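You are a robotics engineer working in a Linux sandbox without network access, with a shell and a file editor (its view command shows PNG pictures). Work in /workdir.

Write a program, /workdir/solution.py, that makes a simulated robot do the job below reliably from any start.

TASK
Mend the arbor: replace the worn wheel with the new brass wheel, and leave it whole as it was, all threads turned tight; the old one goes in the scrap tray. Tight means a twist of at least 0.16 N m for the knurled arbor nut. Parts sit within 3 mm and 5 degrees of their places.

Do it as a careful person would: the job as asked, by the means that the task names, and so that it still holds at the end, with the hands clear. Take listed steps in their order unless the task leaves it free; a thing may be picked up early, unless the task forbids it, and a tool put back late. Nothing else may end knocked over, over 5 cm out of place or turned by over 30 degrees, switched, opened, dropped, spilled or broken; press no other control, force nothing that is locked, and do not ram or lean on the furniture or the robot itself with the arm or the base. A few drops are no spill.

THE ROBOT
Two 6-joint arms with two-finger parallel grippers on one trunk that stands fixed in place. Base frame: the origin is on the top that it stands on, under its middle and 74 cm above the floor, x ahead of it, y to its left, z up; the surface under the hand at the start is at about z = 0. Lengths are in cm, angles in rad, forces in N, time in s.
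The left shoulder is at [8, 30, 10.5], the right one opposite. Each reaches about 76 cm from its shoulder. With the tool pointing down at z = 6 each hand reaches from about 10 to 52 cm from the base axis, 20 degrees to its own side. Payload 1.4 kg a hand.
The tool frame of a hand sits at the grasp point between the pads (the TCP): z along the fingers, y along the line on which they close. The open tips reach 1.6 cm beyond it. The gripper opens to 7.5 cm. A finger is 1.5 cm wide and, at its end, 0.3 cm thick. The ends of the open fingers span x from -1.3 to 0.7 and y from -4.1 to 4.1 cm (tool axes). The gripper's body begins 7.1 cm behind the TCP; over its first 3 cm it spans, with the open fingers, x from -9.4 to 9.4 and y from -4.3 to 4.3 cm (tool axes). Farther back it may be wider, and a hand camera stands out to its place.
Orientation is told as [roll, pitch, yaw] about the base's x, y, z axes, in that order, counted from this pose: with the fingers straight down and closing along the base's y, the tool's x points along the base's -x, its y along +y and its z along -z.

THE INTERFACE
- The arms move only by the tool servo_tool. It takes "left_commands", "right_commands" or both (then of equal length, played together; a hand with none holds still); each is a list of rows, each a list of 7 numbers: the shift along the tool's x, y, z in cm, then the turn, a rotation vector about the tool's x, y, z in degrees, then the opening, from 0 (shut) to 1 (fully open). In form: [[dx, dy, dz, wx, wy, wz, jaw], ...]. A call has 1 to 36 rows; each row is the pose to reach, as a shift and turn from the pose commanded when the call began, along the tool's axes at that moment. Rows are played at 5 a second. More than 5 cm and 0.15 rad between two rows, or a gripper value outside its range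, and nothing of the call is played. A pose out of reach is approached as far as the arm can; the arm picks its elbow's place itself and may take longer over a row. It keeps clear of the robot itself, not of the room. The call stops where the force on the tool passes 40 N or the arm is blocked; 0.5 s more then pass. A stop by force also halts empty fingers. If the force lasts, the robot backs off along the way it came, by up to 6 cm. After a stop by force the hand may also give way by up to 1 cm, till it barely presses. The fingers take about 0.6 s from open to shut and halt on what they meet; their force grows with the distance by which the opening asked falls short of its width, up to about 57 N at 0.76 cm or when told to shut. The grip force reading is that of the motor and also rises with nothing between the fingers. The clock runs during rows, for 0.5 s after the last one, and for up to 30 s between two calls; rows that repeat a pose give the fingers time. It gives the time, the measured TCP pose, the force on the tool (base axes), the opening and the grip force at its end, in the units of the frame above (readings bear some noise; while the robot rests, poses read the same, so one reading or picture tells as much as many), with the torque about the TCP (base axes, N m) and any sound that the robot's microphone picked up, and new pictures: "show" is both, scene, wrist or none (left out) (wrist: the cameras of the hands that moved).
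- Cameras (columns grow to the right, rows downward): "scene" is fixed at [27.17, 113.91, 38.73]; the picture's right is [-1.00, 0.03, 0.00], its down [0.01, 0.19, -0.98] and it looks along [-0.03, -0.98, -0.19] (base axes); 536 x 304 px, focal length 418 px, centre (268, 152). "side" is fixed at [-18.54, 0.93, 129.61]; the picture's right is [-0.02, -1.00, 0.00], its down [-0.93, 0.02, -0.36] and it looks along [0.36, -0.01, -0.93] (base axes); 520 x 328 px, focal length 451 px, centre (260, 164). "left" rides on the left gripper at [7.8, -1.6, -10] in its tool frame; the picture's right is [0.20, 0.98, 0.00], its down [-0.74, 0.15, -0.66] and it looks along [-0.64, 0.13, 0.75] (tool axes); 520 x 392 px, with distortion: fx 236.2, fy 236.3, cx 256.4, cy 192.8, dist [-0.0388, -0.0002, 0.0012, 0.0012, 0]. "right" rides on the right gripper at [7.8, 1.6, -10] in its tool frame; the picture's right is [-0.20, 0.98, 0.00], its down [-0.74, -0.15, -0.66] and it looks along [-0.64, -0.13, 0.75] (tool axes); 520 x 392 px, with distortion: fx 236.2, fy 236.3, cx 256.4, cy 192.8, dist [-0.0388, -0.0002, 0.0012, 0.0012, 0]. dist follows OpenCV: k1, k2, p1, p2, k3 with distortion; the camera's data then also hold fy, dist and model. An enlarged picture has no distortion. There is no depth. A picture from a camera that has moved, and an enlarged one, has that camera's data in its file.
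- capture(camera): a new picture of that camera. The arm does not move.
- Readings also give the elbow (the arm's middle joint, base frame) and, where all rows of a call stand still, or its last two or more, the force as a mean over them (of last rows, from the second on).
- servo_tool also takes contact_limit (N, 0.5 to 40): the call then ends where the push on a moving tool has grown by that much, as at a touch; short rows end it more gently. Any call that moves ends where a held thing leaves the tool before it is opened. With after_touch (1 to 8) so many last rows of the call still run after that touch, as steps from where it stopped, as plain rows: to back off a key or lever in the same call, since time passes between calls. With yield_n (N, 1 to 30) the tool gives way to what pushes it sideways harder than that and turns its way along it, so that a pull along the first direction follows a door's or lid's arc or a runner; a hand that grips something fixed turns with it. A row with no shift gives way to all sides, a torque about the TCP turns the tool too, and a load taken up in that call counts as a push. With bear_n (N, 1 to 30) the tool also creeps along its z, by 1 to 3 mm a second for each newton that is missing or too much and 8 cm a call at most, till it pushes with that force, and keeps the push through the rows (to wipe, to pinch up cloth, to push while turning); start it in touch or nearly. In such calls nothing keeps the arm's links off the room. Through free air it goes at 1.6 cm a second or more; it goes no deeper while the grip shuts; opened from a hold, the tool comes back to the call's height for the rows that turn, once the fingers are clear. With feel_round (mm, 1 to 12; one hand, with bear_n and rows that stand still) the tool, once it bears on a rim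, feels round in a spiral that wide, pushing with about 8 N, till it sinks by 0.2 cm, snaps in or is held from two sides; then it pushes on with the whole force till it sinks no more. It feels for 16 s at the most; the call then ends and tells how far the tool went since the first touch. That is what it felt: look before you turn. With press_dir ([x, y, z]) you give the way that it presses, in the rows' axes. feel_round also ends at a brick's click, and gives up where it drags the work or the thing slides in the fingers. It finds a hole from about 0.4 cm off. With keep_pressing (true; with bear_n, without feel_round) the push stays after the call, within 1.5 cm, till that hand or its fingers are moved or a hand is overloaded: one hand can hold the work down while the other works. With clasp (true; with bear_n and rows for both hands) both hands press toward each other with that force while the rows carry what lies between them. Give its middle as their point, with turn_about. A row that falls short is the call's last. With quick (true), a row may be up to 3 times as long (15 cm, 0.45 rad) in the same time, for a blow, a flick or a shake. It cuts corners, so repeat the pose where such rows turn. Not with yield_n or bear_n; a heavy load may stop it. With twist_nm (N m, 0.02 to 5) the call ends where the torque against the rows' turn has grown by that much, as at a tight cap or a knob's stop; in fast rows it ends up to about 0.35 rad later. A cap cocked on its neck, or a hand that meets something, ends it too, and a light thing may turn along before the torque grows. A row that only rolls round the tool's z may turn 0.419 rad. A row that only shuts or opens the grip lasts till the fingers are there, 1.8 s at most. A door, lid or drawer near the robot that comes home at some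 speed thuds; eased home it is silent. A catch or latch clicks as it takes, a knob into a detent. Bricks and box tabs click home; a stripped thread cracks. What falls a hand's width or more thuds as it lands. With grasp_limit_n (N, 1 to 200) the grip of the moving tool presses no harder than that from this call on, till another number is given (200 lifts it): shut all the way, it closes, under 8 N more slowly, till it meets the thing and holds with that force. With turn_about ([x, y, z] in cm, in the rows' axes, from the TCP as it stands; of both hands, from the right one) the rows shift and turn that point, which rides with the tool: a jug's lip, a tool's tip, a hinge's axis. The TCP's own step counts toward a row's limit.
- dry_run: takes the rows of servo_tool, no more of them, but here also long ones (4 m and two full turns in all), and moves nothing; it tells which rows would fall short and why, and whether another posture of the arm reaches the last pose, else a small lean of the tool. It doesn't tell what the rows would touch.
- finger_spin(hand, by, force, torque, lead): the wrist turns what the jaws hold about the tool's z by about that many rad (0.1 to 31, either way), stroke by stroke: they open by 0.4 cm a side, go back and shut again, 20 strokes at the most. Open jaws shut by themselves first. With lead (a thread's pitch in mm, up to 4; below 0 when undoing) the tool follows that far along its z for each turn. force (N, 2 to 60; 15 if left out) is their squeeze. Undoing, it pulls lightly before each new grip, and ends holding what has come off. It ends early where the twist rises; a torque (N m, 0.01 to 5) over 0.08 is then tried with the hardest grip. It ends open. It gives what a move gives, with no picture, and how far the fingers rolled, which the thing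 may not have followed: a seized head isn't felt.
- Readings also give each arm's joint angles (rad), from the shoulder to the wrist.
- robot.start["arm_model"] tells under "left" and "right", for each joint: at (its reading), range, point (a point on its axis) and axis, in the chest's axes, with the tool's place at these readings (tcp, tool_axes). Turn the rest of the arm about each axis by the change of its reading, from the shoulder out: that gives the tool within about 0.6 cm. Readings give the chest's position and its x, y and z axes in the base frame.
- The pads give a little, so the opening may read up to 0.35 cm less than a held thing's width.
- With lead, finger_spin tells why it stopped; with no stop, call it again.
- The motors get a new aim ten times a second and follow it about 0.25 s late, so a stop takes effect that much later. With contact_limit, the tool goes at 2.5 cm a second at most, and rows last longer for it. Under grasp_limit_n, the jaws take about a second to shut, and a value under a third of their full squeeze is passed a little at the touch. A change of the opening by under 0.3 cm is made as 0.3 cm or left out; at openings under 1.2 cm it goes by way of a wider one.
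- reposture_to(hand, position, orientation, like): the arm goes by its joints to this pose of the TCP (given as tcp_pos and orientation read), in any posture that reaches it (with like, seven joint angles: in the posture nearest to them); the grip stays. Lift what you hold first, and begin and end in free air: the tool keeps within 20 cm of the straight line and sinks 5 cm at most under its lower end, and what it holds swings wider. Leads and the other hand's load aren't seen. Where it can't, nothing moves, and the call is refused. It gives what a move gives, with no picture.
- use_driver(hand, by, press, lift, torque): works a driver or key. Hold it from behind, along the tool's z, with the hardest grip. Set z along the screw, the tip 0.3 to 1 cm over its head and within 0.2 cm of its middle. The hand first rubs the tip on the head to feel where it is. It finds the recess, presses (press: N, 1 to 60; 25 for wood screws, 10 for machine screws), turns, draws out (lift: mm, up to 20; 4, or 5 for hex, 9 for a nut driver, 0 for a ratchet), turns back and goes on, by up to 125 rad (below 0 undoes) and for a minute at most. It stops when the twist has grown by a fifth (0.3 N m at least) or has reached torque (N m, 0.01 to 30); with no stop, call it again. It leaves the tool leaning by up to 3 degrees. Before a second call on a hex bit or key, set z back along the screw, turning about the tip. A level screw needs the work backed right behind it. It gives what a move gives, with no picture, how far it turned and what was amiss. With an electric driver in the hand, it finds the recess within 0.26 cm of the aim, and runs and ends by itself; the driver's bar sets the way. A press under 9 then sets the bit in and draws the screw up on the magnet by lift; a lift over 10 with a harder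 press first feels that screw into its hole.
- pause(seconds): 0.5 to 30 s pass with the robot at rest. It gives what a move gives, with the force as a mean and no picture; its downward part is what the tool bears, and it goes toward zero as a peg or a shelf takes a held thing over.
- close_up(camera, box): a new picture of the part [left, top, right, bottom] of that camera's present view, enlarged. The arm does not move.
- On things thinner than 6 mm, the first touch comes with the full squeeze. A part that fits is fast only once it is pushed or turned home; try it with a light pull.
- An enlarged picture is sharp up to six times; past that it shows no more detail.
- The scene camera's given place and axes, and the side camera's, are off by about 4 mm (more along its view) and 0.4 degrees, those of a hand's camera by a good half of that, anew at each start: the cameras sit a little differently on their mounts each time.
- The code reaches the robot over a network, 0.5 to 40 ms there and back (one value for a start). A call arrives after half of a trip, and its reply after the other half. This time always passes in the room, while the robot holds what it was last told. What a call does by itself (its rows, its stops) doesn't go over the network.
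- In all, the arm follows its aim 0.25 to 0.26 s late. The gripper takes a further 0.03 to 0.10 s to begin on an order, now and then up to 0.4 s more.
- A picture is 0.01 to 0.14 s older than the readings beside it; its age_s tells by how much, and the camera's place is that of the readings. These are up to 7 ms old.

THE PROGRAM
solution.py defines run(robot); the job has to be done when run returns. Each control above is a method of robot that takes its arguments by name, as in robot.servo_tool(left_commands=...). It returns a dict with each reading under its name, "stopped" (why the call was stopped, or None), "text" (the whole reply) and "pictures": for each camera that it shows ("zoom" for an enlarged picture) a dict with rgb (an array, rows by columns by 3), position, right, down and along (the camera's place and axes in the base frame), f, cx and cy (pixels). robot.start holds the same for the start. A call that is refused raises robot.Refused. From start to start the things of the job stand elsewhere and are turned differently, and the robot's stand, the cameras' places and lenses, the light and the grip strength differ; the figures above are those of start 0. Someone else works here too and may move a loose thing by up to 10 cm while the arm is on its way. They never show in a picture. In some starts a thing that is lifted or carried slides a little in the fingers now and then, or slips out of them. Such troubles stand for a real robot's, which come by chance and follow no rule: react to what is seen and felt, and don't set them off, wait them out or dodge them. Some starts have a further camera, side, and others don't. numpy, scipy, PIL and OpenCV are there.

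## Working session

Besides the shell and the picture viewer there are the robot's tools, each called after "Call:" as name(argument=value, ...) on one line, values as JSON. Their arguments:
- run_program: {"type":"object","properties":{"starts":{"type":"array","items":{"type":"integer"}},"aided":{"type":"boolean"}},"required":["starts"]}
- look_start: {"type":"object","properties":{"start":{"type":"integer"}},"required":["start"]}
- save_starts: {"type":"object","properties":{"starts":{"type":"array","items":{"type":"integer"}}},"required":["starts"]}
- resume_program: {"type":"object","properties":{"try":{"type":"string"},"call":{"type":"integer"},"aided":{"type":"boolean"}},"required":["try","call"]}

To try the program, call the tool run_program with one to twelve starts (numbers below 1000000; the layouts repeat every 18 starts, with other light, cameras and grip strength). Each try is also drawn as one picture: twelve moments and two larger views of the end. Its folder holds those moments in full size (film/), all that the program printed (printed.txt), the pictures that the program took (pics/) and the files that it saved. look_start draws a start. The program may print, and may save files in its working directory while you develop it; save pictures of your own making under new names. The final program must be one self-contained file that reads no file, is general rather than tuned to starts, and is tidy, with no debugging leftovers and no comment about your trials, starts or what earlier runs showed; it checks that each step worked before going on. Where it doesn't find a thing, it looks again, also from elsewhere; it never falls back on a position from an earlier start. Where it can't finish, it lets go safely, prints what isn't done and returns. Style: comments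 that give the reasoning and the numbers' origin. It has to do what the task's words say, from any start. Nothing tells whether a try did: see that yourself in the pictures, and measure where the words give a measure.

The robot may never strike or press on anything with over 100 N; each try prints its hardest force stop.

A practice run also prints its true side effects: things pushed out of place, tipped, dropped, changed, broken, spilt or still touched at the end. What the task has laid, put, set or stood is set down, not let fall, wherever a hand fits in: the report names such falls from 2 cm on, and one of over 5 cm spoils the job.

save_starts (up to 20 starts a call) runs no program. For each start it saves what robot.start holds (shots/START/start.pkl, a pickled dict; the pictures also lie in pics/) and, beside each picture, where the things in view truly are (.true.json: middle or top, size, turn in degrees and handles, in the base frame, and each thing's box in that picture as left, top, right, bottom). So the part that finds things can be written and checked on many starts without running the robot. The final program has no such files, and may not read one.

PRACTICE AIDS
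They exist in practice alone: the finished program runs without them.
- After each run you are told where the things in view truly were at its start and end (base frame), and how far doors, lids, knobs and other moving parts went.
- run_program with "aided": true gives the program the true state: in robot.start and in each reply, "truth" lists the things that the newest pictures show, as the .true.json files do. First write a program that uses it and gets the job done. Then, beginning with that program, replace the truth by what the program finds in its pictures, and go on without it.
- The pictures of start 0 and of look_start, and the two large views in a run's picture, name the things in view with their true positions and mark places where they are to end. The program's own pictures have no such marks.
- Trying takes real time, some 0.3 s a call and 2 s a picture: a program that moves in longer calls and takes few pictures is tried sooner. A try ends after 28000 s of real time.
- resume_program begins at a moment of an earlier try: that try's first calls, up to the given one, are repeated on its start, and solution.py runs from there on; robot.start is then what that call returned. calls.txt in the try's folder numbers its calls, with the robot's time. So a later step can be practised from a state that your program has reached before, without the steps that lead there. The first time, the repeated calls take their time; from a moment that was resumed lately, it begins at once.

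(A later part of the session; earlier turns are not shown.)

Call:
run_program(starts=[3,7,17,13,14,15,12,9], aided=true)

```text
start 3: the program crashed; ended at 607 s after 374 calls; force stops 0; side effects: ab brass wheel is still touched; picture: runs/021_start3/film.png
truly, at the start (base frame, cm): steel wire wheel middle [31.5, 5.0, 6.5], turned -90.0 degrees; brass wheel middle [10.9, 1.5, 0.6], turned 103.0 degrees; stripping disc middle [31.5, 5.0, 11.4], turned -90.0 degrees; arbor flange middle [31.5, 5.0, 12.5], turned -90.0 degrees; knurled arbor nut middle [31.5, 5.0, 13.8], turned -90.0 degrees; worn wheel middle [31.5, 5.0, 8.9], turned -90.0 degrees; scrap top [35.1, -16.5, 0.4], turned -67.0 degrees; pedal body middle [40.5, 30.5, 3.9], turned -90.0 degrees; pedal dust cap middle [32.5, 28.2, 1.1], turned -90.0 degrees; knurled axle nut middle [32.5, 34.5, 0.6], turned -90.0 degrees; small green bearing middle [26.0, 34.5, 1.7], turned -90.0 degrees; scrap tray middle [35.1, -16.5, 1.4], turned -67.0 degrees; large red bearing middle [26.0, 40.0, 1.7], turned -90.0 degrees; pedal reflector middle [26.0, 45.6, 3.7], turned -90.0 degrees; pedal reflector middle [26.0, 49.2, 3.7], turned -90.0 degrees; pedal parts board middle [26.0, 51.0, 1.2], turned -90.0 degrees
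truly, at the end (base frame, cm): steel wire wheel middle [31.5, 5.0, 6.5], turned -90.0 degrees; arbor spacer middle [31.5, 5.0, 7.7], turned -90.0 degrees; brass wheel middle [6.3, 7.4, 0.6], turned 95.0 degrees; stripping disc middle [24.5, 15.4, 0.7], turned -121.0 degrees; arbor flange middle [16.0, -3.9, 0.5], turned -156.0 degrees; knurled arbor nut middle [20.4, 0.4, 0.9], turned -36.0 degrees; worn wheel middle [35.1, -16.4, 1.0], turned -89.0 degrees; scrap top [35.1, -16.5, 0.4], turned -67.0 degrees; scrap tray middle [35.1, -16.5, 1.4], turned -67.0 degrees; arbor leaflet middle [55.1, -2.8, 13.3], turned -91.0 degrees; small green bearing middle [26.0, 34.5, 1.7], turned -90.0 degrees; pedal dust cap middle [32.5, 28.2, 1.1], turned -90.0 degrees; knurled axle nut middle [32.5, 34.5, 0.6], turned -90.0 degrees; large red bearing middle [26.0, 40.0, 1.7], turned -90.0 degrees; pedal body middle [40.5, 30.5, 3.9], turned -90.0 degrees; pedal reflector middle [26.0, 45.6, 3.7], turned -90.0 degrees
Mishap: stopped in row 1 (left hand): the held thing left the tool; the commanded pose is now the measured one
Mishap: the fingers closed to 0.0 cm, not on the brass wheel
Mishap: a pose was out of reach
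Mishap: a pose is beyond the arm's joints
Mishap: a pose is beyond the arm's joints
Traceback (most recent call last):
  File "solution.py", line 1221, in attempt
    return step(part)
  File "solution.py", line 1165, in mount
    height = None if lying else self.height_on_shaft(part)
                                ~~~~~~~~~~~~~~~~~~~~^^^^^^
  File "solution.py", line 861, in height_on_shaft
    bench.fly(bench.arbor)
    ~~~~~~~~~^^^^^^^^^^^^^
  File "solution.py", line 577, in fly
    arm.line(arm.chain.reach_leaning(np.r_[here[:2], TRAVEL], *arm.attitude()), step=1.5)
    ~~~~~~~~^^^^^^^^^^^^^^^^^^^^^^^^^^^^^^^^^^^^^^^^^^^^^^^^^^^^^^^^^^^^^^^^^^^^^^^^^^^^^
  File "solution.py", line 267, in line
    raise Mishap("a pose is beyond the arm's joints")
<run_path>.Mishap: a pose is beyond the arm's joints

During handling of the above exception, another exception occurred:

Traceback (most recent call last):
  File "solution.py", line 1303, in run
    try: _run(_S['rb'])
         ~~~~^^^^^^^^^^
  File "solution.py", line 1239, in run
    mender.attempt(step, part)
    ~~~~~~~~~~~~~~^^^^^^^^^^^^
  File "solution.py", line 1225, in attempt
    MISHAP()
    ~~~~~~^^
  File "solution.py", line 1293, in MISHAP
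    if _S['mish'] > MAXMISHAP: raise SystemError('dev stop')
                               ^^^^^^^^^^^^^^^^^^^^^^^^^^^^^
SystemError: dev stop

start 7: the program ran to its end; ended at 859 s after 469 calls; force stops 0; side effects: none; picture: runs/021_start7/film.png
truly, at the start (base frame, cm): steel wire wheel middle [31.5, 10.0, 6.5], turned -90.0 degrees; brass wheel middle [22.9, 29.0, 0.6], turned -26.0 degrees; stripping disc middle [31.5, 10.0, 11.4], turned -90.0 degrees; arbor flange middle [31.5, 10.0, 12.5], turned -90.0 degrees; knurled arbor nut middle [31.5, 10.0, 13.8], turned -90.0 degrees; worn wheel middle [31.5, 10.0, 8.9], turned -90.0 degrees; scrap top [21.9, -6.5, 0.4], turned -89.0 degrees; pedal body middle [40.5, 35.5, 3.9], turned -90.0 degrees; pedal dust cap middle [32.5, 33.2, 1.1], turned -90.0 degrees; knurled axle nut middle [32.5, 39.5, 0.6], turned -90.0 degrees; small green bearing middle [26.0, 39.5, 1.7], turned -90.0 degrees; large red bearing middle [26.0, 45.0, 1.7], turned -90.0 degrees; pedal reflector middle [26.0, 50.6, 3.7], turned -90.0 degrees; arbor leaflet middle [51.0, -2.9, 13.3], turned -77.0 degrees; pedal reflector middle [26.0, 54.2, 3.7], turned -90.0 degrees; scrap tray middle [21.9, -6.5, 1.4], turned -89.0 degrees
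truly, at the end (base frame, cm): steel wire wheel middle [31.5, 10.0, 6.5], turned -90.0 degrees; brass wheel middle [31.5, 10.0, 8.9], turned -163.0 degrees; stripping disc middle [31.5, 10.0, 11.4], turned -84.0 degrees; arbor flange middle [31.5, 10.0, 12.5], turned -88.0 degrees; knurled arbor nut middle [31.5, 10.0, 13.8], turned 26.0 degrees; worn wheel middle [22.1, -6.4, 1.0], turned -88.0 degrees; scrap top [21.9, -6.5, 0.4], turned -89.0 degrees; pedal dust cap middle [32.5, 33.2, 1.1], turned -90.0 degrees; pedal body middle [40.5, 35.5, 3.9], turned -90.0 degrees; small green bearing middle [26.0, 39.5, 1.7], turned -90.0 degrees; knurled axle nut middle [32.5, 39.5, 0.6], turned -90.0 degrees; large red bearing middle [26.0, 45.0, 1.7], turned -90.0 degrees; pedal reflector middle [26.0, 50.6, 3.7], turned -90.0 degrees; arbor leaflet middle [51.0, -2.9, 13.3], turned -77.0 degrees; pedal reflector middle [26.0, 54.2, 3.7], turned -90.0 degrees; scrap tray middle [21.9, -6.5, 1.4], turned -89.0 degrees
The arbor is mended and the worn wheel is in the scrap tray.

start 17: the program ran to its end; ended at 889 s after 497 calls; force stops 0; side effects: none; picture: runs/021_start17/film.png
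truly, at the start (base frame, cm): arbor flange middle [31.5, 10.0, 5.5], turned -90.0 degrees; steel wire wheel middle [31.5, 10.0, 6.5], turned -90.0 degrees; brass wheel middle [37.1, 1.1, 0.6], turned -127.0 degrees; stripping disc middle [31.5, 10.0, 11.4], turned -90.0 degrees; arbor flange middle [31.5, 10.0, 12.5], turned -90.0 degrees; knurled arbor nut middle [31.5, 10.0, 13.8], turned -90.0 degrees; worn wheel middle [31.5, 10.0, 8.9], turned -90.0 degrees; scrap top [22.3, -9.8, 0.4], turned -90.0 degrees; pedal body middle [40.5, 35.5, 3.9], turned -90.0 degrees; pedal dust cap middle [32.5, 33.2, 1.1], turned -90.0 degrees; knurled axle nut middle [32.5, 39.5, 0.6], turned -90.0 degrees; small green bearing middle [26.0, 39.5, 1.7], turned -90.0 degrees; large red bearing middle [26.0, 45.0, 1.7], turned -90.0 degrees; pedal reflector middle [26.0, 50.6, 3.7], turned -90.0 degrees; scrap tray middle [22.3, -9.8, 1.4], turned -90.0 degrees; arbor leaflet middle [59.0, -4.4, 13.3], turned -81.0 degrees
truly, at the end (base frame, cm): arbor flange middle [31.5, 10.0, 5.5], turned -90.0 degrees; steel wire wheel middle [31.5, 10.0, 6.5], turned -90.0 degrees; brass wheel middle [31.5, 10.0, 8.9], turned 149.0 degrees; stripping disc middle [31.5, 10.0, 11.4], turned -83.0 degrees; arbor flange middle [31.5, 10.0, 12.5], turned -85.0 degrees; knurled arbor nut middle [31.5, 10.0, 13.8], turned 34.0 degrees; worn wheel middle [22.9, -9.6, 1.0], turned -73.0 degrees; scrap top [22.3, -9.8, 0.4], turned -90.0 degrees; pedal dust cap middle [32.5, 33.2, 1.1], turned -90.0 degrees; pedal body middle [40.5, 35.5, 3.9], turned -90.0 degrees; small green bearing middle [26.0, 39.5, 1.7], turned -90.0 degrees; knurled axle nut middle [32.5, 39.5, 0.6], turned -90.0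 degrees; large red bearing middle [26.0, 45.0, 1.7], turned -90.0 degrees; pedal reflector middle [26.0, 50.6, 3.7], turned -90.0 degrees; scrap tray middle [22.3, -9.8, 1.4], turned -90.0 degrees; arbor leaflet middle [59.0, -4.4, 13.3], turned -81.0 degrees
The arbor is mended and the worn wheel is in the scrap tray.

start 13: the program ran to its end; ended at 862 s after 463 calls; force stops 0; side effects: none; picture: runs/021_start13/film.png
truly, at the start (base frame, cm): arbor flange middle [26.5, 5.0, 5.5], turned -90.0 degrees; steel wire wheel middle [26.5, 5.0, 6.5], turned -90.0 degrees; arbor spacer middle [26.5, 5.0, 7.7], turned -90.0 degrees; brass wheel middle [17.4, 13.6, 0.6], turned 24.0 degrees; arbor spacer middle [26.5, 5.0, 10.1], turned -90.0 degrees; stripping disc middle [26.5, 5.0, 11.4], turned -90.0 degrees; arbor flange middle [26.5, 5.0, 12.5], turned -90.0 degrees; knurled arbor nut middle [26.5, 5.0, 13.8], turned -90.0 degrees; worn wheel middle [26.5, 5.0, 8.9], turned -90.0 degrees; scrap top [23.5, -8.2, 0.4], turned -99.0 degrees; pedal body middle [35.5, 30.5, 3.9], turned -90.0 degrees; pedal dust cap middle [27.5, 28.2, 1.1], turned -90.0 degrees; large red bearing middle [21.0, 40.0, 1.7], turned -90.0 degrees; pedal reflector middle [21.0, 45.6, 3.7], turned -90.0 degrees; pedal leaflet middle [57.4, 51.0, 13.3], turned -90.0 degrees; pedal reflector middle [21.0, 49.2, 3.7], turned -90.0 degrees
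truly, at the end (base frame, cm): arbor flange middle [26.5, 5.0, 5.5], turned -90.0 degrees; steel wire wheel middle [26.5, 5.0, 6.5], turned -90.0 degrees; arbor spacer middle [26.5, 5.0, 7.7], turned -90.0 degrees; brass wheel middle [26.5, 5.0, 8.9], turned 103.0 degrees; arbor spacer middle [26.5, 5.0, 10.1], turned -87.0 degrees; stripping disc middle [26.5, 5.0, 11.4], turned -91.0 degrees; arbor flange middle [26.5, 5.0, 12.5], turned -90.0 degrees; knurled arbor nut middle [26.5, 5.0, 13.8], turned 45.0 degrees; worn wheel middle [23.9, -7.9, 1.0], turned -74.0 degrees; scrap top [23.5, -8.2, 0.4], turned -99.0 degrees; pedal body middle [35.5, 30.5, 3.9], turned -90.0 degrees; pedal dust cap middle [27.5, 28.2, 1.1], turned -90.0 degrees; large red bearing middle [21.0, 40.0, 1.7], turned -90.0 degrees; pedal reflector middle [21.0, 45.6, 3.7], turned -90.0 degrees; pedal reflector middle [21.0, 49.2, 3.7], turned -90.0 degrees; scrap tray middle [23.5, -8.2, 1.4], turned -99.0 degrees
The arbor is mended and the worn wheel is in the scrap tray.

start 14: the program ran to its end; ended at 966 s after 589 calls; force stops 0; side effects: none; picture: runs/021_start14/film.png
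truly, at the start (base frame, cm): steel wire wheel middle [26.5, 5.0, 6.5], turned -90.0 degrees; brass wheel middle [31.8, 17.3, 0.6], turned -120.0 degrees; stripping disc middle [26.5, 5.0, 11.4], turned -90.0 degrees; arbor flange middle [26.5, 5.0, 12.5], turned -90.0 degrees; knurled arbor nut middle [26.5, 5.0, 13.8], turned -90.0 degrees; worn wheel middle [26.5, 5.0, 8.9], turned -90.0 degrees; scrap top [30.2, -9.6, 0.4], turned -107.0 degrees; pedal body middle [35.5, 30.5, 3.9], turned -90.0 degrees; pedal dust cap middle [27.5, 28.2, 1.1], turned -90.0 degrees; knurled axle nut middle [27.5, 34.5, 0.6], turned -90.0 degrees; small green bearing middle [21.0, 34.5, 1.7], turned -90.0 degrees; large red bearing middle [21.0, 40.0, 1.7], turned -90.0 degrees; scrap tray middle [30.2, -9.6, 1.4], turned -107.0 degrees; arbor leaflet middle [51.3, -6.8, 13.3], turned -89.0 degrees; pedal reflector middle [21.0, 45.6, 3.7], turned -90.0 degrees; pedal leaflet middle [57.4, 51.0, 13.3], turned -90.0 degrees
truly, at the end (base frame, cm): steel wire wheel middle [26.5, 5.0, 6.5], turned -90.0 degrees; brass wheel middle [26.5, 5.0, 8.9], turned -148.0 degrees; stripping disc middle [26.5, 5.0, 11.4], turned -99.0 degrees; arbor flange middle [26.5, 5.0, 12.5], turned -71.0 degrees; knurled arbor nut middle [26.5, 5.0, 13.8], turned 33.0 degrees; worn wheel middle [30.3, -9.8, 1.0], turned -67.0 degrees; scrap top [30.2, -9.6, 0.4], turned -107.0 degrees; pedal body middle [35.5, 30.5, 3.9], turned -90.0 degrees; pedal dust cap middle [27.5, 28.2, 1.1], turned -90.0 degrees; knurled axle nut middle [27.5, 34.5, 0.6], turned -90.0 degrees; small green bearing middle [21.0, 34.5, 1.7], turned -90.0 degrees; large red bearing middle [21.0, 40.0, 1.7], turned -90.0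 degrees; scrap tray middle [30.2, -9.6, 1.4], turned -107.0 degrees; arbor leaflet middle [51.3, -6.8, 13.3], turned -89.0 degrees; pedal reflector middle [21.0, 45.6, 3.7], turned -90.0 degrees; pedal reflector middle [21.0, 49.2, 3.7], turned -90.0 degrees
The arbor is mended and the worn wheel is in the scrap tray.

start 15: the program ran to its end; ended at 882 s after 478 calls; force stops 0; side effects: none; picture: runs/021_start15/film.png
truly, at the start (base frame, cm): steel wire wheel middle [31.5, 10.0, 6.5], turned -90.0 degrees; brass wheel middle [22.8, 22.5, 0.6], turned -6.0 degrees; stripping disc middle [31.5, 10.0, 11.4], turned -90.0 degrees; arbor flange middle [31.5, 10.0, 12.5], turned -90.0 degrees; knurled arbor nut middle [31.5, 10.0, 13.8], turned -90.0 degrees; worn wheel middle [31.5, 10.0, 8.9], turned -90.0 degrees; scrap top [32.0, -5.2, 0.4], turned -106.0 degrees; pedal body middle [40.5, 35.5, 3.9], turned -90.0 degrees; pedal dust cap middle [32.5, 33.2, 1.1], turned -90.0 degrees; knurled axle nut middle [32.5, 39.5, 0.6], turned -90.0 degrees; small green bearing middle [26.0, 39.5, 1.7], turned -90.0 degrees; large red bearing middle [26.0, 45.0, 1.7], turned -90.0 degrees; pedal reflector middle [26.0, 50.6, 3.7], turned -90.0 degrees; scrap tray middle [32.0, -5.2, 1.4], turned -106.0 degrees; arbor leaflet middle [56.1, 5.9, 13.3], turned -76.0 degrees; pedal reflector middle [26.0, 54.2, 3.7], turned -90.0 degrees
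truly, at the end (base frame, cm): steel wire wheel middle [31.5, 10.0, 6.5], turned -90.0 degrees; brass wheel middle [31.5, 10.0, 8.9], turned 62.0 degrees; stripping disc middle [31.5, 10.0, 11.4], turned -85.0 degrees; arbor flange middle [31.5, 10.0, 12.5], turned -85.0 degrees; knurled arbor nut middle [31.5, 10.0, 13.8], turned 23.0 degrees; worn wheel middle [32.3, -5.2, 1.0], turned -90.0 degrees; scrap top [32.0, -5.2, 0.4], turned -106.0 degrees; pedal dust cap middle [32.5, 33.2, 1.1], turned -90.0 degrees; pedal body middle [40.5, 35.5, 3.9], turned -90.0 degrees; small green bearing middle [26.0, 39.5, 1.7], turned -90.0 degrees; knurled axle nut middle [32.5, 39.5, 0.6], turned -90.0 degrees; large red bearing middle [26.0, 45.0, 1.7], turned -90.0 degrees; pedal reflector middle [26.0, 50.6, 3.7], turned -90.0 degrees; scrap tray middle [32.0, -5.2, 1.4], turned -106.0 degrees; pedal reflector middle [26.0, 54.2, 3.7], turned -90.0 degrees; pedal reflector middle [26.0, 57.8, 3.7], turned -90.0 degrees
Mishap: stopped in row 12 (left hand): the held thing left the tool; the commanded pose is now the measured one
The arbor is mended and the worn wheel is in the scrap tray.

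start 12: the program crashed; ended at 663 s after 419 calls; force stops 0; side effects: none; picture: runs/021_start12/film.png
truly, at the start (base frame, cm): steel wire wheel middle [26.5, 5.0, 6.5], turned -90.0 degrees; brass wheel middle [20.8, 17.1, 0.6], turned -137.0 degrees; stripping disc middle [26.5, 5.0, 11.4], turned -90.0 degrees; arbor flange middle [26.5, 5.0, 12.5], turned -90.0 degrees; knurled arbor nut middle [26.5, 5.0, 13.8], turned -90.0 degrees; worn wheel middle [26.5, 5.0, 8.9], turned -90.0 degrees; scrap top [26.3, -9.9, 0.4], turned -71.0 degrees; pedal body middle [35.5, 30.5, 3.9], turned -90.0 degrees; pedal dust cap middle [27.5, 28.2, 1.1], turned -90.0 degrees; pedal reflector middle [21.0, 45.6, 3.7], turned -90.0 degrees; scrap tray middle [26.3, -9.9, 1.4], turned -71.0 degrees; pedal leaflet middle [57.4, 51.0, 13.3], turned -90.0 degrees; pedal reflector middle [21.0, 49.2, 3.7], turned -90.0 degrees; arbor leaflet middle [46.1, 0.6, 13.3], turned -89.0 degrees; pedal parts board middle [21.0, 51.0, 1.2], turned -90.0 degrees; pedal reflector middle [21.0, 52.8, 3.7], turned -90.0 degrees
truly, at the end (base frame, cm): steel wire wheel middle [26.5, 5.0, 6.5], turned -90.0 degrees; brass wheel middle [26.5, 5.0, 8.9], turned -84.0 degrees; arbor spacer middle [9.7, 2.9, 0.6], turned -121.0 degrees; stripping disc middle [11.2, -6.3, 0.7], turned -120.0 degrees; arbor flange middle [14.3, 7.4, 0.5], turned -148.0 degrees; knurled arbor nut middle [15.7, -0.4, 0.9], turned 16.0 degrees; worn wheel middle [26.9, -9.5, 1.0], turned -49.0 degrees; scrap tray middle [26.3, -9.9, 1.4], turned -71.0 degrees; pedal dust cap middle [27.5, 28.2, 1.1], turned -90.0 degrees; arbor leaflet middle [46.1, 0.6, 13.3], turned -89.0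 degrees; pedal body middle [35.5, 30.5, 3.9], turned -90.0 degrees; pedal reflector middle [21.0, 45.6, 3.7], turned -90.0 degrees
Mishap: stopped in row 1 (left hand): the held thing left the tool; the commanded pose is now the measured one
Mishap: a pose was out of reach
Mishap: a pose was out of reach
Mishap: a pose was out of reach
Mishap: a pose was out of reach
Traceback (most recent call last):
  File "solution.py", line 1221, in attempt
    return step(part)
  File "solution.py", line 1167, in mount
    self.pick_up(part)
    ~~~~~~~~~~~~^^^^^^
  File "solution.py", line 1061, in pick_up
    arm.line(goals[1], step=0.35)
    ~~~~~~~~^^^^^^^^^^^^^^^^^^^^^
  File "solution.py", line 276, in line
    self.glide(path)
    ~~~~~~~~~~^^^^^^
  File "solution.py", line 262, in glide
    self.play(aims + aims[-1:], **options)
    ~~~~~~~~~^^^^^^^^^^^^^^^^^^^^^^^^^^^^^
  File "solution.py", line 1297, in _play2
    try: _play(s, path, **kw)
         ~~~~~^^^^^^^^^^^^^^^
  File "solution.py", line 240, in play
    raise Mishap(reply["stopped"] or "a pose was out of reach")
<run_path>.Mishap: a pose was out of reach

During handling of the above exception, another exception occurred:

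Traceback (most recent call last):
  File "solution.py", line 1303, in run
    try: _run(_S['rb'])
         ~~~~^^^^^^^^^^
  File "solution.py", line 1239, in run
    mender.attempt(step, part)
    ~~~~~~~~~~~~~~^^^^^^^^^^^^
  File "solution.py", line 1225, in attempt
    MISHAP()
    ~~~~~~^^
  File "solution.py", line 1293, in MISHAP
    if _S['mish'] > MAXMISHAP: raise SystemError('dev stop')
                               ^^^^^^^^^^^^^^^^^^^^^^^^^^^^^
SystemError: dev stop

start 9: the program crashed; ended at 366 s after 190 calls; force stops 0; side effects: ab flange is still touched; picture: runs/021_start9/film.png
truly, at the start (base frame, cm): arbor flange middle [26.5, 5.0, 5.5], turned -90.0 degrees; steel wire wheel middle [26.5, 5.0, 6.5], turned -90.0 degrees; arbor spacer middle [26.5, 5.0, 7.7], turned -90.0 degrees; brass wheel middle [16.2, 14.4, 0.6], turned 110.0 degrees; arbor spacer middle [26.5, 5.0, 10.1], turned -90.0 degrees; stripping disc middle [26.5, 5.0, 11.4], turned -90.0 degrees; arbor flange middle [26.5, 5.0, 12.5], turned -90.0 degrees; knurled arbor nut middle [26.5, 5.0, 13.8], turned -90.0 degrees; worn wheel middle [26.5, 5.0, 8.9], turned -90.0 degrees; scrap top [18.0, -8.3, 0.4], turned -73.0 degrees; pedal body middle [35.5, 30.5, 3.9], turned -90.0 degrees; pedal dust cap middle [27.5, 28.2, 1.1], turned -90.0 degrees; knurled axle nut middle [27.5, 34.5, 0.6], turned -90.0 degrees; pedal reflector middle [21.0, 45.6, 3.7], turned -90.0 degrees; pedal leaflet middle [57.4, 51.0, 13.3], turned -90.0 degrees; pedal reflector middle [21.0, 49.2, 3.7], turned -90.0 degrees
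truly, at the end (base frame, cm): arbor flange middle [26.5, 5.0, 5.5], turned -90.0 degrees; steel wire wheel middle [26.5, 5.0, 6.5], turned -90.0 degrees; arbor spacer middle [26.5, 5.0, 7.7], turned -90.0 degrees; brass wheel middle [16.2, 14.4, 0.6], turned 110.0 degrees; arbor spacer middle [26.5, 5.0, 10.1], turned -90.0 degrees; stripping disc middle [26.5, 5.0, 11.4], turned -89.0 degrees; arbor flange middle [8.4, -1.5, 1.4], turned -165.0 degrees; knurled arbor nut middle [14.2, 3.1, 0.9], turned 9.0 degrees; worn wheel middle [26.5, 5.0, 8.9], turned -90.0 degrees; scrap top [18.0, -8.3, 0.4], turned -73.0 degrees; scrap tray middle [18.0, -8.3, 1.4], turned -73.0 degrees; arbor leaflet middle [47.5, -1.2, 13.3], turned -76.0 degrees; pedal dust cap middle [27.5, 28.2, 1.1], turned -90.0 degrees; knurled axle nut middle [27.5, 34.5, 0.6], turned -90.0 degrees; pedal body middle [35.5, 30.5, 3.9], turned -90.0 degrees
Mishap: a pose was out of reach
Mishap: a pose was out of reach
Mishap: a pose was out of reach
Mishap: a pose was out of reach
Mishap: a pose was out of reach
Traceback (most recent call last):
  File "solution.py", line 1221, in attempt
    return step(part)
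  File "solution.py", line 1129, in park
    self.lay_down(part)
    ~~~~~~~~~~~~~^^^^^^
  File "solution.py", line 1014, in lay_down
    self.set_down(part, spot, spin, 1.6)
    ~~~~~~~~~~~~~^^^^^^^^^^^^^^^^^^^^^^^
  File "solution.py", line 1021, in set_down
    arm.line(arm.chain.reach_leaning(place + (part.hold + above) * UP, spin, self.pitch), step)
    ~~~~~~~~^^^^^^^^^^^^^^^^^^^^^^^^^^^^^^^^^^^^^^^^^^^^^^^^^^^^^^^^^^^^^^^^^^^^^^^^^^^^^^^^^^^
  File "solution.py", line 276, in line
    self.glide(path)
    ~~~~~~~~~~^^^^^^
  File "solution.py", line 262, in glide
    self.play(aims + aims[-1:], **options)
    ~~~~~~~~~^^^^^^^^^^^^^^^^^^^^^^^^^^^^^
  File "solution.py", line 1297, in _play2
    try: _play(s, path, **kw)
         ~~~~~^^^^^^^^^^^^^^^
  File "solution.py", line 240, in play
    raise Mishap(reply["stopped"] or "a pose was out of reach")
<run_path>.Mishap: a pose was out of reach

During handling of the above exception, another exception occurred:

Traceback (most recent call last):
  File "solution.py", line 1303, in run
    try: _run(_S['rb'])
         ~~~~^^^^^^^^^^
  File "solution.py", line 1239, in run
    mender.attempt(step, part)
    ~~~~~~~~~~~~~~^^^^^^^^^^^^
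  File "solution.py", line 1225, in attempt
    MISHAP()
    ~~~~~~^^
  File "solution.py", line 1293, in MISHAP
    if _S['mish'] > MAXMISHAP: raise SystemError('dev stop')
                               ^^^^^^^^^^^^^^^^^^^^^^^^^^^^^
SystemError: dev stop
```

```bash
cd /workdir && for s in 3 12 9; do echo "--- $s"; grep -E "==|spot|attitude|MISHAP|sightings|measure|gripped|\['" runs/021_start$s/log.txt | cut -c1-210 | head -34 | tail -n +2; done; grep -n "reach" runs/021_start9/calls.txt | tail -3 | cut -c1-600
```

```text
--- 3
33/36s == take off the nut ({'brass wheel': array([11.75,  1.  ,  0.  ])}, {'nut': [array([29., 57.,  0.]), array([ 37.25, -10.  ,   0.  ]), array([28.75, 52.5 ,  0.  ]), array([12.,  3.,  0.]), array([28.75, 4
153/297s   spot [21.5 -0.5  0. ] 0 3.0 166
163/313s == take off the flange 
178/333s   spot [17. -5.  0.] -40 5.0 146
188/351s == take off the stripping disc 
203/373s   spot [26.  14.5  0. ] -40 5.1 83
213/390s == take off the spacer 
230/415s   spot [23.  -6.5  0. ] 0 5.4 124
240/433s == scrap the worn wheel 
269/476s == put on the brass wheel 
271/476s   attitude [11.75  1.    0.  ] -60 12 0.7
277/487s   measure brass wheel [11.75  1.    0.  ] [12.    1.25  0.  ] [11.76  1.11 -0.21] [ 0.01 -0.01  1.  ] [0.92 0.75] 0.99 T[10.9  1.5  0. ] y103 t0
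279/489s   measure brass wheel [11.84  1.21  0.  ] [12.   1.5  0. ] [11.92  1.25  0.  ] [ 0. -0.  1.] [0.92 0.17] 1.0 T[10.9  1.5  0. ] y103 t0
284/497s MISHAP brass wheel stopped in row 1 (left hand): the held thing left the tool; the commanded pose is now the measured one [11.3   1.45  1.88] T[9.9 2.8 0. ] y97 t1
286/499s ['attempt', 'mount', 'pick_up', 'grip', 'close', '_play2', 'play']
310/525s   sightings brass wheel [array([10.75,  2.5 ,  0.  ])]
312/525s   attitude [10.75  2.5   0.  ] -60 12 3.0
317/535s   measure brass wheel [10.75  2.5   0.  ] [11.   2.5  0. ] [10.83  2.4  -0.19] [-0.01 -0.    1.  ] [0.91 0.33] 0.98 T[9.8 2.8 0. ] y97 t0
319/537s   measure brass wheel [10.9   2.48  0.  ] [11.    2.75  0.  ] [10.81  2.55 -0.04] [ 0.01 -0.01  1.  ] [0.93 0.09] 1.0 T[9.8 2.8 0. ] y97 t0
324/546s MISHAP brass wheel the fingers closed to 0.0 cm, not on the brass wheel [8.71 4.63 1.64] T[6.3 7.3 0.1] y96 t5
326/549s ['attempt', 'mount', 'pick_up', 'grip']
350/575s   sightings brass wheel [array([7.5 , 6.75, 0.  ])]
351/575s   attitude [7.5  6.75 0.  ] -105 18 40.1
356/586s   measure brass wheel [7.5  6.75 0.  ] [7.5 7.  0. ] [ 6.93  7.08 -0.52] [ 0.06 -0.02  1.  ] [0.7  0.87] 0.98 T[6.3 7.3 0. ] y96 t0
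358/588s   measure brass wheel [7.29 7.06 0.  ] [7.5 7.  0. ] [7.16 7.12 0.07] [ 0.01 -0.01  1.  ] [0.87 0.41] 0.98 T[6.3 7.3 0. ] y96 t0
362/594s MISHAP brass wheel a pose was out of reach [6.97 8.16 0.9 ] T[6.3 7.4 0. ] y95 t0
364/597s ['attempt', 'mount', 'pick_up', 'settle', '_play2', 'play']
367/599s MISHAP brass wheel a pose is beyond the arm's joints [7.03 8.3  0.92] T[6.3 7.4 0. ] y95 t0
369/601s ['attempt', 'mount', 'height_on_shaft', 'fly', 'line']
372/604s MISHAP brass wheel a pose is beyond the arm's joints [7.07 8.33 0.92] T[6.3 7.4 0. ] y95 t0
374/606s ['attempt', 'mount', 'height_on_shaft', 'fly', 'line']
--- 12
33/36s == take off the nut ({'brass wheel': array([20.5 , 17.25,  0.  ])}, {'nut': [array([29.  , -6.25,  0.  ]), array([21.75, -5.75,  0.  ]), array([29.25, -3.5 ,  0.  ]), array([20.75, 17.5 ,  0.  ]), array(
113/257s   spot [15.5 -0.5  0. ] 0 3.1 153
123/273s == take off the flange 
138/294s   spot [14.  7.  0.] -40 3.9 123
148/311s == take off the stripping disc 
164/334s   spot [11.  -6.5  0. ] 0 4.8 46
174/351s == take off the spacer 
191/376s   spot [9.5 2.5 0. ] 0 4.3 110
201/394s == scrap the worn wheel 
217/418s MISHAP worn wheel stopped in row 1 (left hand): the held thing left the tool; the commanded pose is now the measured one [26.14  5.38 12.92] T[26.5  5.   8.3] y-83 t0
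219/421s ['attempt', 'scrap', 'get', 'lift_off', 'slide_to', 'line', 'glide', '_play2', 'play']
251/464s == put on the brass wheel 
252/464s   attitude [20.5  17.25  0.  ] -60 12 0.9
258/475s   measure brass wheel [20.5  17.25  0.  ] [20.25 17.5   0.  ] [20.31 17.27 -0.19] [-0.01 -0.01  1.  ] [0.94 0.54] 1.0 T[20.8 17.1  0. ] y-137 t0
260/477s   measure brass wheel [20.32 17.37  0.  ] [20.25 17.5   0.  ] [20.35 17.19 -0.16] [-0.    0.04  1.  ] [0.88 0.43] 1.0 T[20.8 17.1  0. ] y-137 t0
265/484s   gripped [0.01 0.09 0.04] [-0.2 -0.6  0.1] 5.45
285/513s == put on the spacer 
293/513s   attitude [9.5 2.5 0. ] -75 12 0.8
298/522s   measure spacer [9.5 2.5 0. ] [9.5 3.  0. ] [9.35 3.11 0.14] [0.06 0.04 1.  ] [0.95 0.52] 1.0 T[9.7 2.9 0. ] y-121 t0
300/524s   measure spacer [9.28 3.07 0.  ] [9.5  3.25 0.  ] [9.21 3.12 0.05] [0.05 0.01 1.  ] [0.93 0.48] 1.0 T[9.7 2.9 0. ] y-121 t0
302/527s MISHAP spacer a pose was out of reach [9.22 3.39 2.25] T[9.7 2.9 0. ] y-121 t0
304/530s ['attempt', 'mount', 'pick_up', 'line', 'glide', '_play2', 'play']
328/556s   sightings spacer [array([9.25, 3.25, 0.  ]), array([24.5,  4. ,  0. ]), array([-10.  , -18.25,   0.  ]), array([62., 20.,  0.]), array([34.  , 30.25,  0.  ]), array([ -1.75, -10.  ,   0.  ]), array([
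332/556s   attitude [9.25 3.25 0.  ] -75 12 3.2
337/566s   measure spacer [9.25 3.25 0.  ] [9.5  3.25 0.  ] [9.23 3.08 0.15] [0.09 0.04 1.  ] [0.95 0.6 ] 1.0 T[9.7 2.9 0. ] y-121 t0
339/568s   measure spacer [9.16 3.04 0.  ] [9.5  3.25 0.  ] [9.26 3.13 0.07] [0.03 0.01 1.  ] [0.95 0.48] 1.0 T[9.7 2.9 0. ] y-121 t0
341/572s MISHAP spacer a pose was out of reach [9.19 3.43 1.79] T[9.7 2.9 0. ] y-121 t0
343/574s ['attempt', 'mount', 'pick_up', 'line', 'glide', '_play2', 'play']
367/600s   sightings spacer [array([9.25, 3.  , 0.  ]), array([24.75,  3.75,  0.  ]), array([-10. , -18.5,   0. ]), array([61.5, 21. ,  0. ]), array([34.  , 30.25,  0.  ]), array([ -1.75, -10.25,   0.  ]), arra
371/600s   attitude [9.25 3.   0.  ] -75 12 2.1
376/611s   measure spacer [9.25 3.   0.  ] [9.5  3.25 0.  ] [9.34 3.15 0.1 ] [0.08 0.05 1.  ] [0.95 0.52] 1.0 T[9.7 2.9 0. ] y-121 t0
378/613s   measure spacer [9.29 3.12 0.  ] [9.75 3.25 0.  ] [9.24 3.06 0.04] [0.06 0.03 1.  ] [0.93 0.57] 1.0 T[9.7 2.9 0. ] y-121 t0
380/616s MISHAP spacer a pose was out of reach [9.18 3.3  2.07] T[9.7 2.9 0. ] y-121 t0
--- 9
33/35s == take off the nut ({'brass wheel': array([16., 14.,  0.])}, {'nut': [array([16.  , 12.25,  0.  ]), array([20.25, -6.75,  0.  ]), array([48., 31.,  0.]), array([38.5, -9.5,  0. ])], 'flange': [array([ 4
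113/254s   spot [14.   2.5  0. ] 0 3.1 116
123/270s == take off the flange 
137/289s   spot [ 8. -2.  0.] -40 5.3 95
144/301s MISHAP flange a pose was out of reach [ 7.99 -1.73  1.55] T[ 8.4  -1.5   0.75] y-165 t1
146/303s ['attempt', 'park', 'lay_down', 'set_down', 'line', 'glide', '_play2', 'play']
148/304s   spot [ 8. -2.  0.] -40 5.3 95
155/316s MISHAP flange a pose was out of reach [ 8.   -1.72  1.6 ] T[ 8.4  -1.5   0.75] y-165 t1
157/318s ['attempt', 'park', 'lay_down', 'set_down', 'line', 'glide', '_play2', 'play']
159/319s   spot [ 8. -2.  0.] -40 5.3 95
166/332s MISHAP flange a pose was out of reach [ 8.05 -1.63  1.46] T[ 8.4  -1.4   0.55] y-165 t1
168/334s ['attempt', 'park', 'lay_down', 'set_down', 'line', 'glide', '_play2', 'play']
170/335s   spot [ 8. -2.  0.] -40 5.3 95
177/347s MISHAP flange a pose was out of reach [ 8.   -1.7   1.76] T[ 8.4  -1.5   0.95] y-165 t1
179/350s ['attempt', 'park', 'lay_down', 'set_down', 'line', 'glide', '_play2', 'play']
181/351s   spot [ 8. -2.  0.] -40 5.3 95
188/363s MISHAP flange a pose was out of reach [ 8.   -1.69  1.82] T[ 8.4  -1.5   0.95] y-165 t1
190/366s ['attempt', 'park', 'lay_down', 'set_down', 'line', 'glide', '_play2', 'play']
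```

View /workdir/runs/021_start3/film.png

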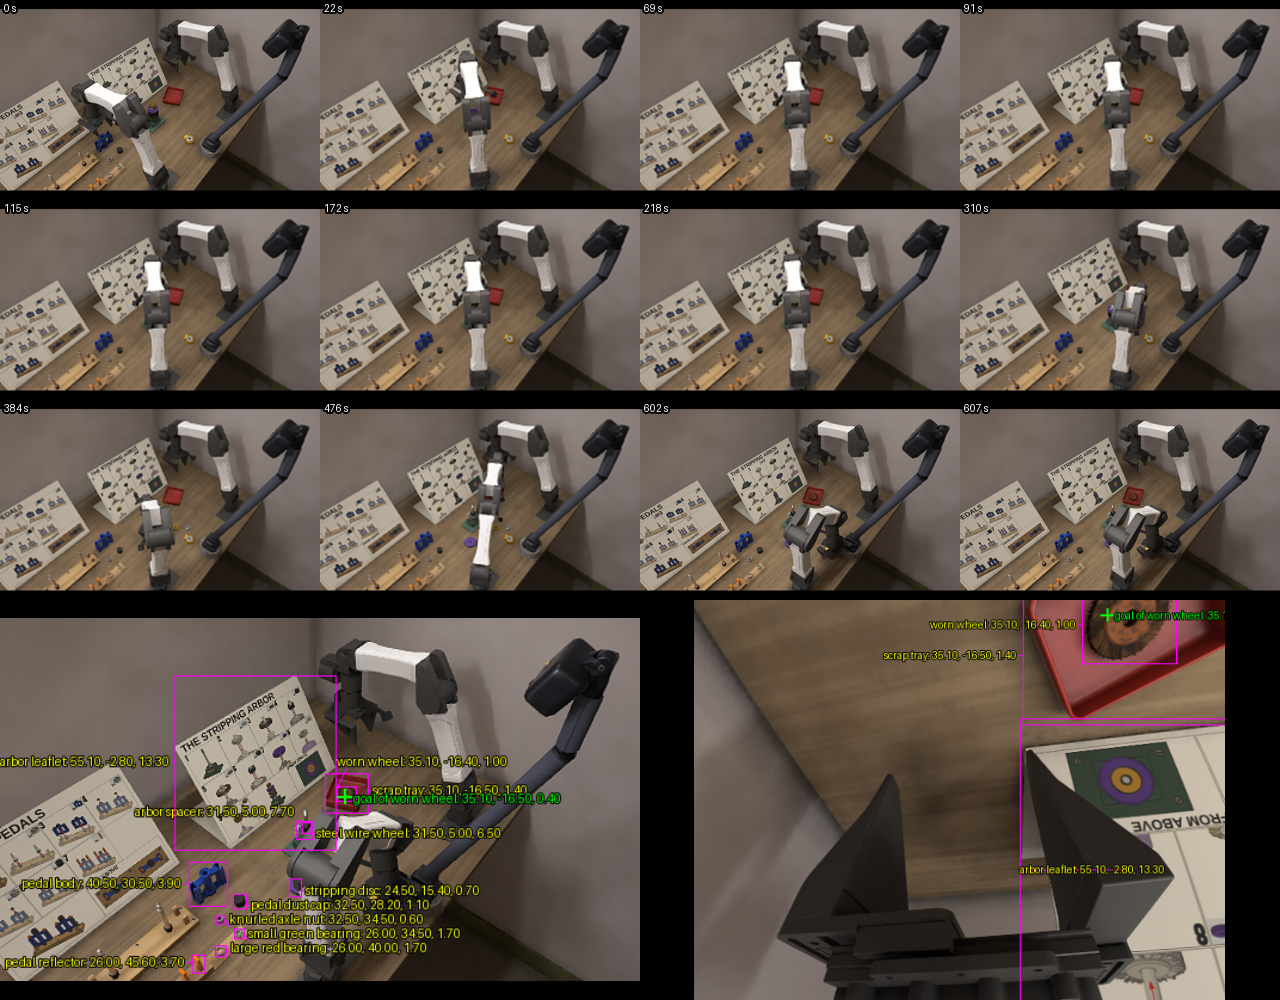

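```bash
cd /workdir && awk '$1>=276 && $1<=284' runs/021_start3/trace.txt | cut -c1-200; echo; awk '$1>=297 && $1<=302' runs/021_start12/trace.txt | cut -c1-200; echo; awk '$1>=138 && $1<=144' runs/021_start9/trace.txt | cut -c1-200; echo; sed -n '137,145p' runs/021_start9/calls.txt | cut -c1-300; grep -h -E "spot|attitude" runs/019_start*/log.txt runs/017*/log.txt | sed 's/.*  \(spot\|attitude\)/\1/' | tr -d '[]' | awk '$2<13' | sort -k2 -n | head -40 | tr '\n' ';'
```

```text
276 487.2 glide<line<look_close g[11.77  1.33  9.51] cmd-g[-0.06 -0.12 -0.58] lag[  6  18   4 -10   5   9] F[0.2 0.  1.1] T-0.01 w7.50 [-60.  11.]
278 489.2 glide<line<look_close g[11.84  1.63  4.51] cmd-g[-0.13 -0.04 -0.57] lag[ -3  13   9 -17 -12  10] F[-0.5 -0.5  1.7] T0.02 w7.50 [-60.  11.]
280 490.9 glide<line<pick_up g[11.73  1.64  2.56] cmd-g[-0.04  0.05 -0.61] lag[ -3   9  16 -24  -7  11] F[ 0.4 -0.6  2.5] T-0.01 w7.50 [-60.  12.]
281 493.1 glide<line<pick_up g[11.19  1.56  1.96] cmd-g[ 0.79  0.24 -1.96] lag[  9  38  42 -71  62  10] F[ 3.6  0.8 14.4] T-0.24 w7.50 [-58.  14.]
282 494.2 settle<pick_up<mount g[11.14  1.53  1.87] cmd-g[ 0.61  0.51 -2.38] lag[ 19  49  48 -72  71   8] F[ 6.2  1.  17.4] T-0.23 w7.47 [-58.  14.]
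283 495.4 settle<pick_up<mount g[11.14  1.53  1.87] cmd-g[ 0.57  0.49 -2.38] lag[ 21  49  48 -72  71   7] F[ 6.4  2.1 18. ] T-0.24 w7.47 [-58.  14.]
284 497.0 close<grip<pick_up g[11.3   1.45  1.88] cmd-g[0. 0. 0.] lag[0 0 0 0 0 0] F[-0.2  0.3 -0.3] T-0.01 w0.99 [-59.  13.]

297 522.9 glide<line<look_close g[9.55 2.74 9.69] cmd-g[-0.2  -0.1  -0.74] lag[  1  18  10 -14 -12  -3] F[0.4 0.  2.1] T-0.02 w4.32 [-75.  12.]
299 524.8 glide<line<look_close g[9.27 3.38 4.64] cmd-g[-0.34 -0.02 -0.67] lag[  6  17   9 -14 -12  -6] F[ 2.1 -0.2  1.8] T0.06 w4.32 [-75.  12.]
301 526.7 glide<line<pick_up g[9.23 3.25 2.7 ] cmd-g[-0.42  0.21 -0.71] lag[  8  13  16 -14 -12  -4] F[1.3 0.4 1.9] T0.04 w4.32 [-75.  12.]
302 527.9 glide<line<pick_up g[9.22 3.39 2.25] cmd-g[0. 0. 0.] lag[0 0 0 0 0 0] F[0.3 0.5 2.3] T-0.02 w4.32 [-75.  12.]

138 292.3 glide<line<fly g[26.31  4.65 17.29] cmd-g[ 0.18 -0.02  0.08] lag[  1  12 -18  12   8  -5] F[-3.7  3.5 -4. ] T-0.03 w3.06 [ 0. 11.]
139 295.2 fly<carry<lay_down g[ 7.95 -1.85 17.24] cmd-g[-0.33  0.56  0.36] lag[  5 -24  14   7 -10 -13] F[-0.1 -3.6  0.4] T0.04 w3.06 [-40.  11.]
140 297.1 glide<line<carry g[ 7.95 -1.83 10.79] cmd-g[-0.1   0.    0.31] lag[  4 -30  23 -24   2  -1] F[ 1.2 -4.9  0.9] T0.00 w3.06 [-40.  11.]
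142 298.9 glide<line<set_down g[ 7.79 -1.73  4.55] cmd-g[-0.06  0.04 -0.72] lag[  0  11  15 -19  -7 -11] F[ 0.4 -0.8  1.6] T0.03 w3.06 [-40.  11.]
143 300.4 glide<line<set_down g[ 7.98 -1.7   1.6 ] cmd-g[ 0.1   0.17 -0.73] lag[ -6   9  20 -24  -6   1] F[ 0.3 -0.8  1.2] T-0.01 w3.06 [-40.  11.]
144 301.3 glide<line<set_down g[ 7.99 -1.73  1.55] cmd-g[0. 0. 0.] lag[0 0 0 0 0 0] F[-1.   0.5  1.3] T0.04 w3.06 [-40.  11.]

137 290.9 s dry_run
138 292.3 s servo_tool
139 295.2 s servo_tool
140 297.1 s servo_tool
141 297.1 s close_up
142 298.9 s servo_tool
143 300.4 s servo_tool
144 301.3 s servo_tool
145 303.8 s pause
attitude  6.5  -9.5   0.85 -15 12 1.1;spot  6.5 -9.5  0.  0 7.2 17;attitude 12.5  -5.    0.85 0 12 0.4;spot 12.5 -5.   0.  0 4.8 82;
```

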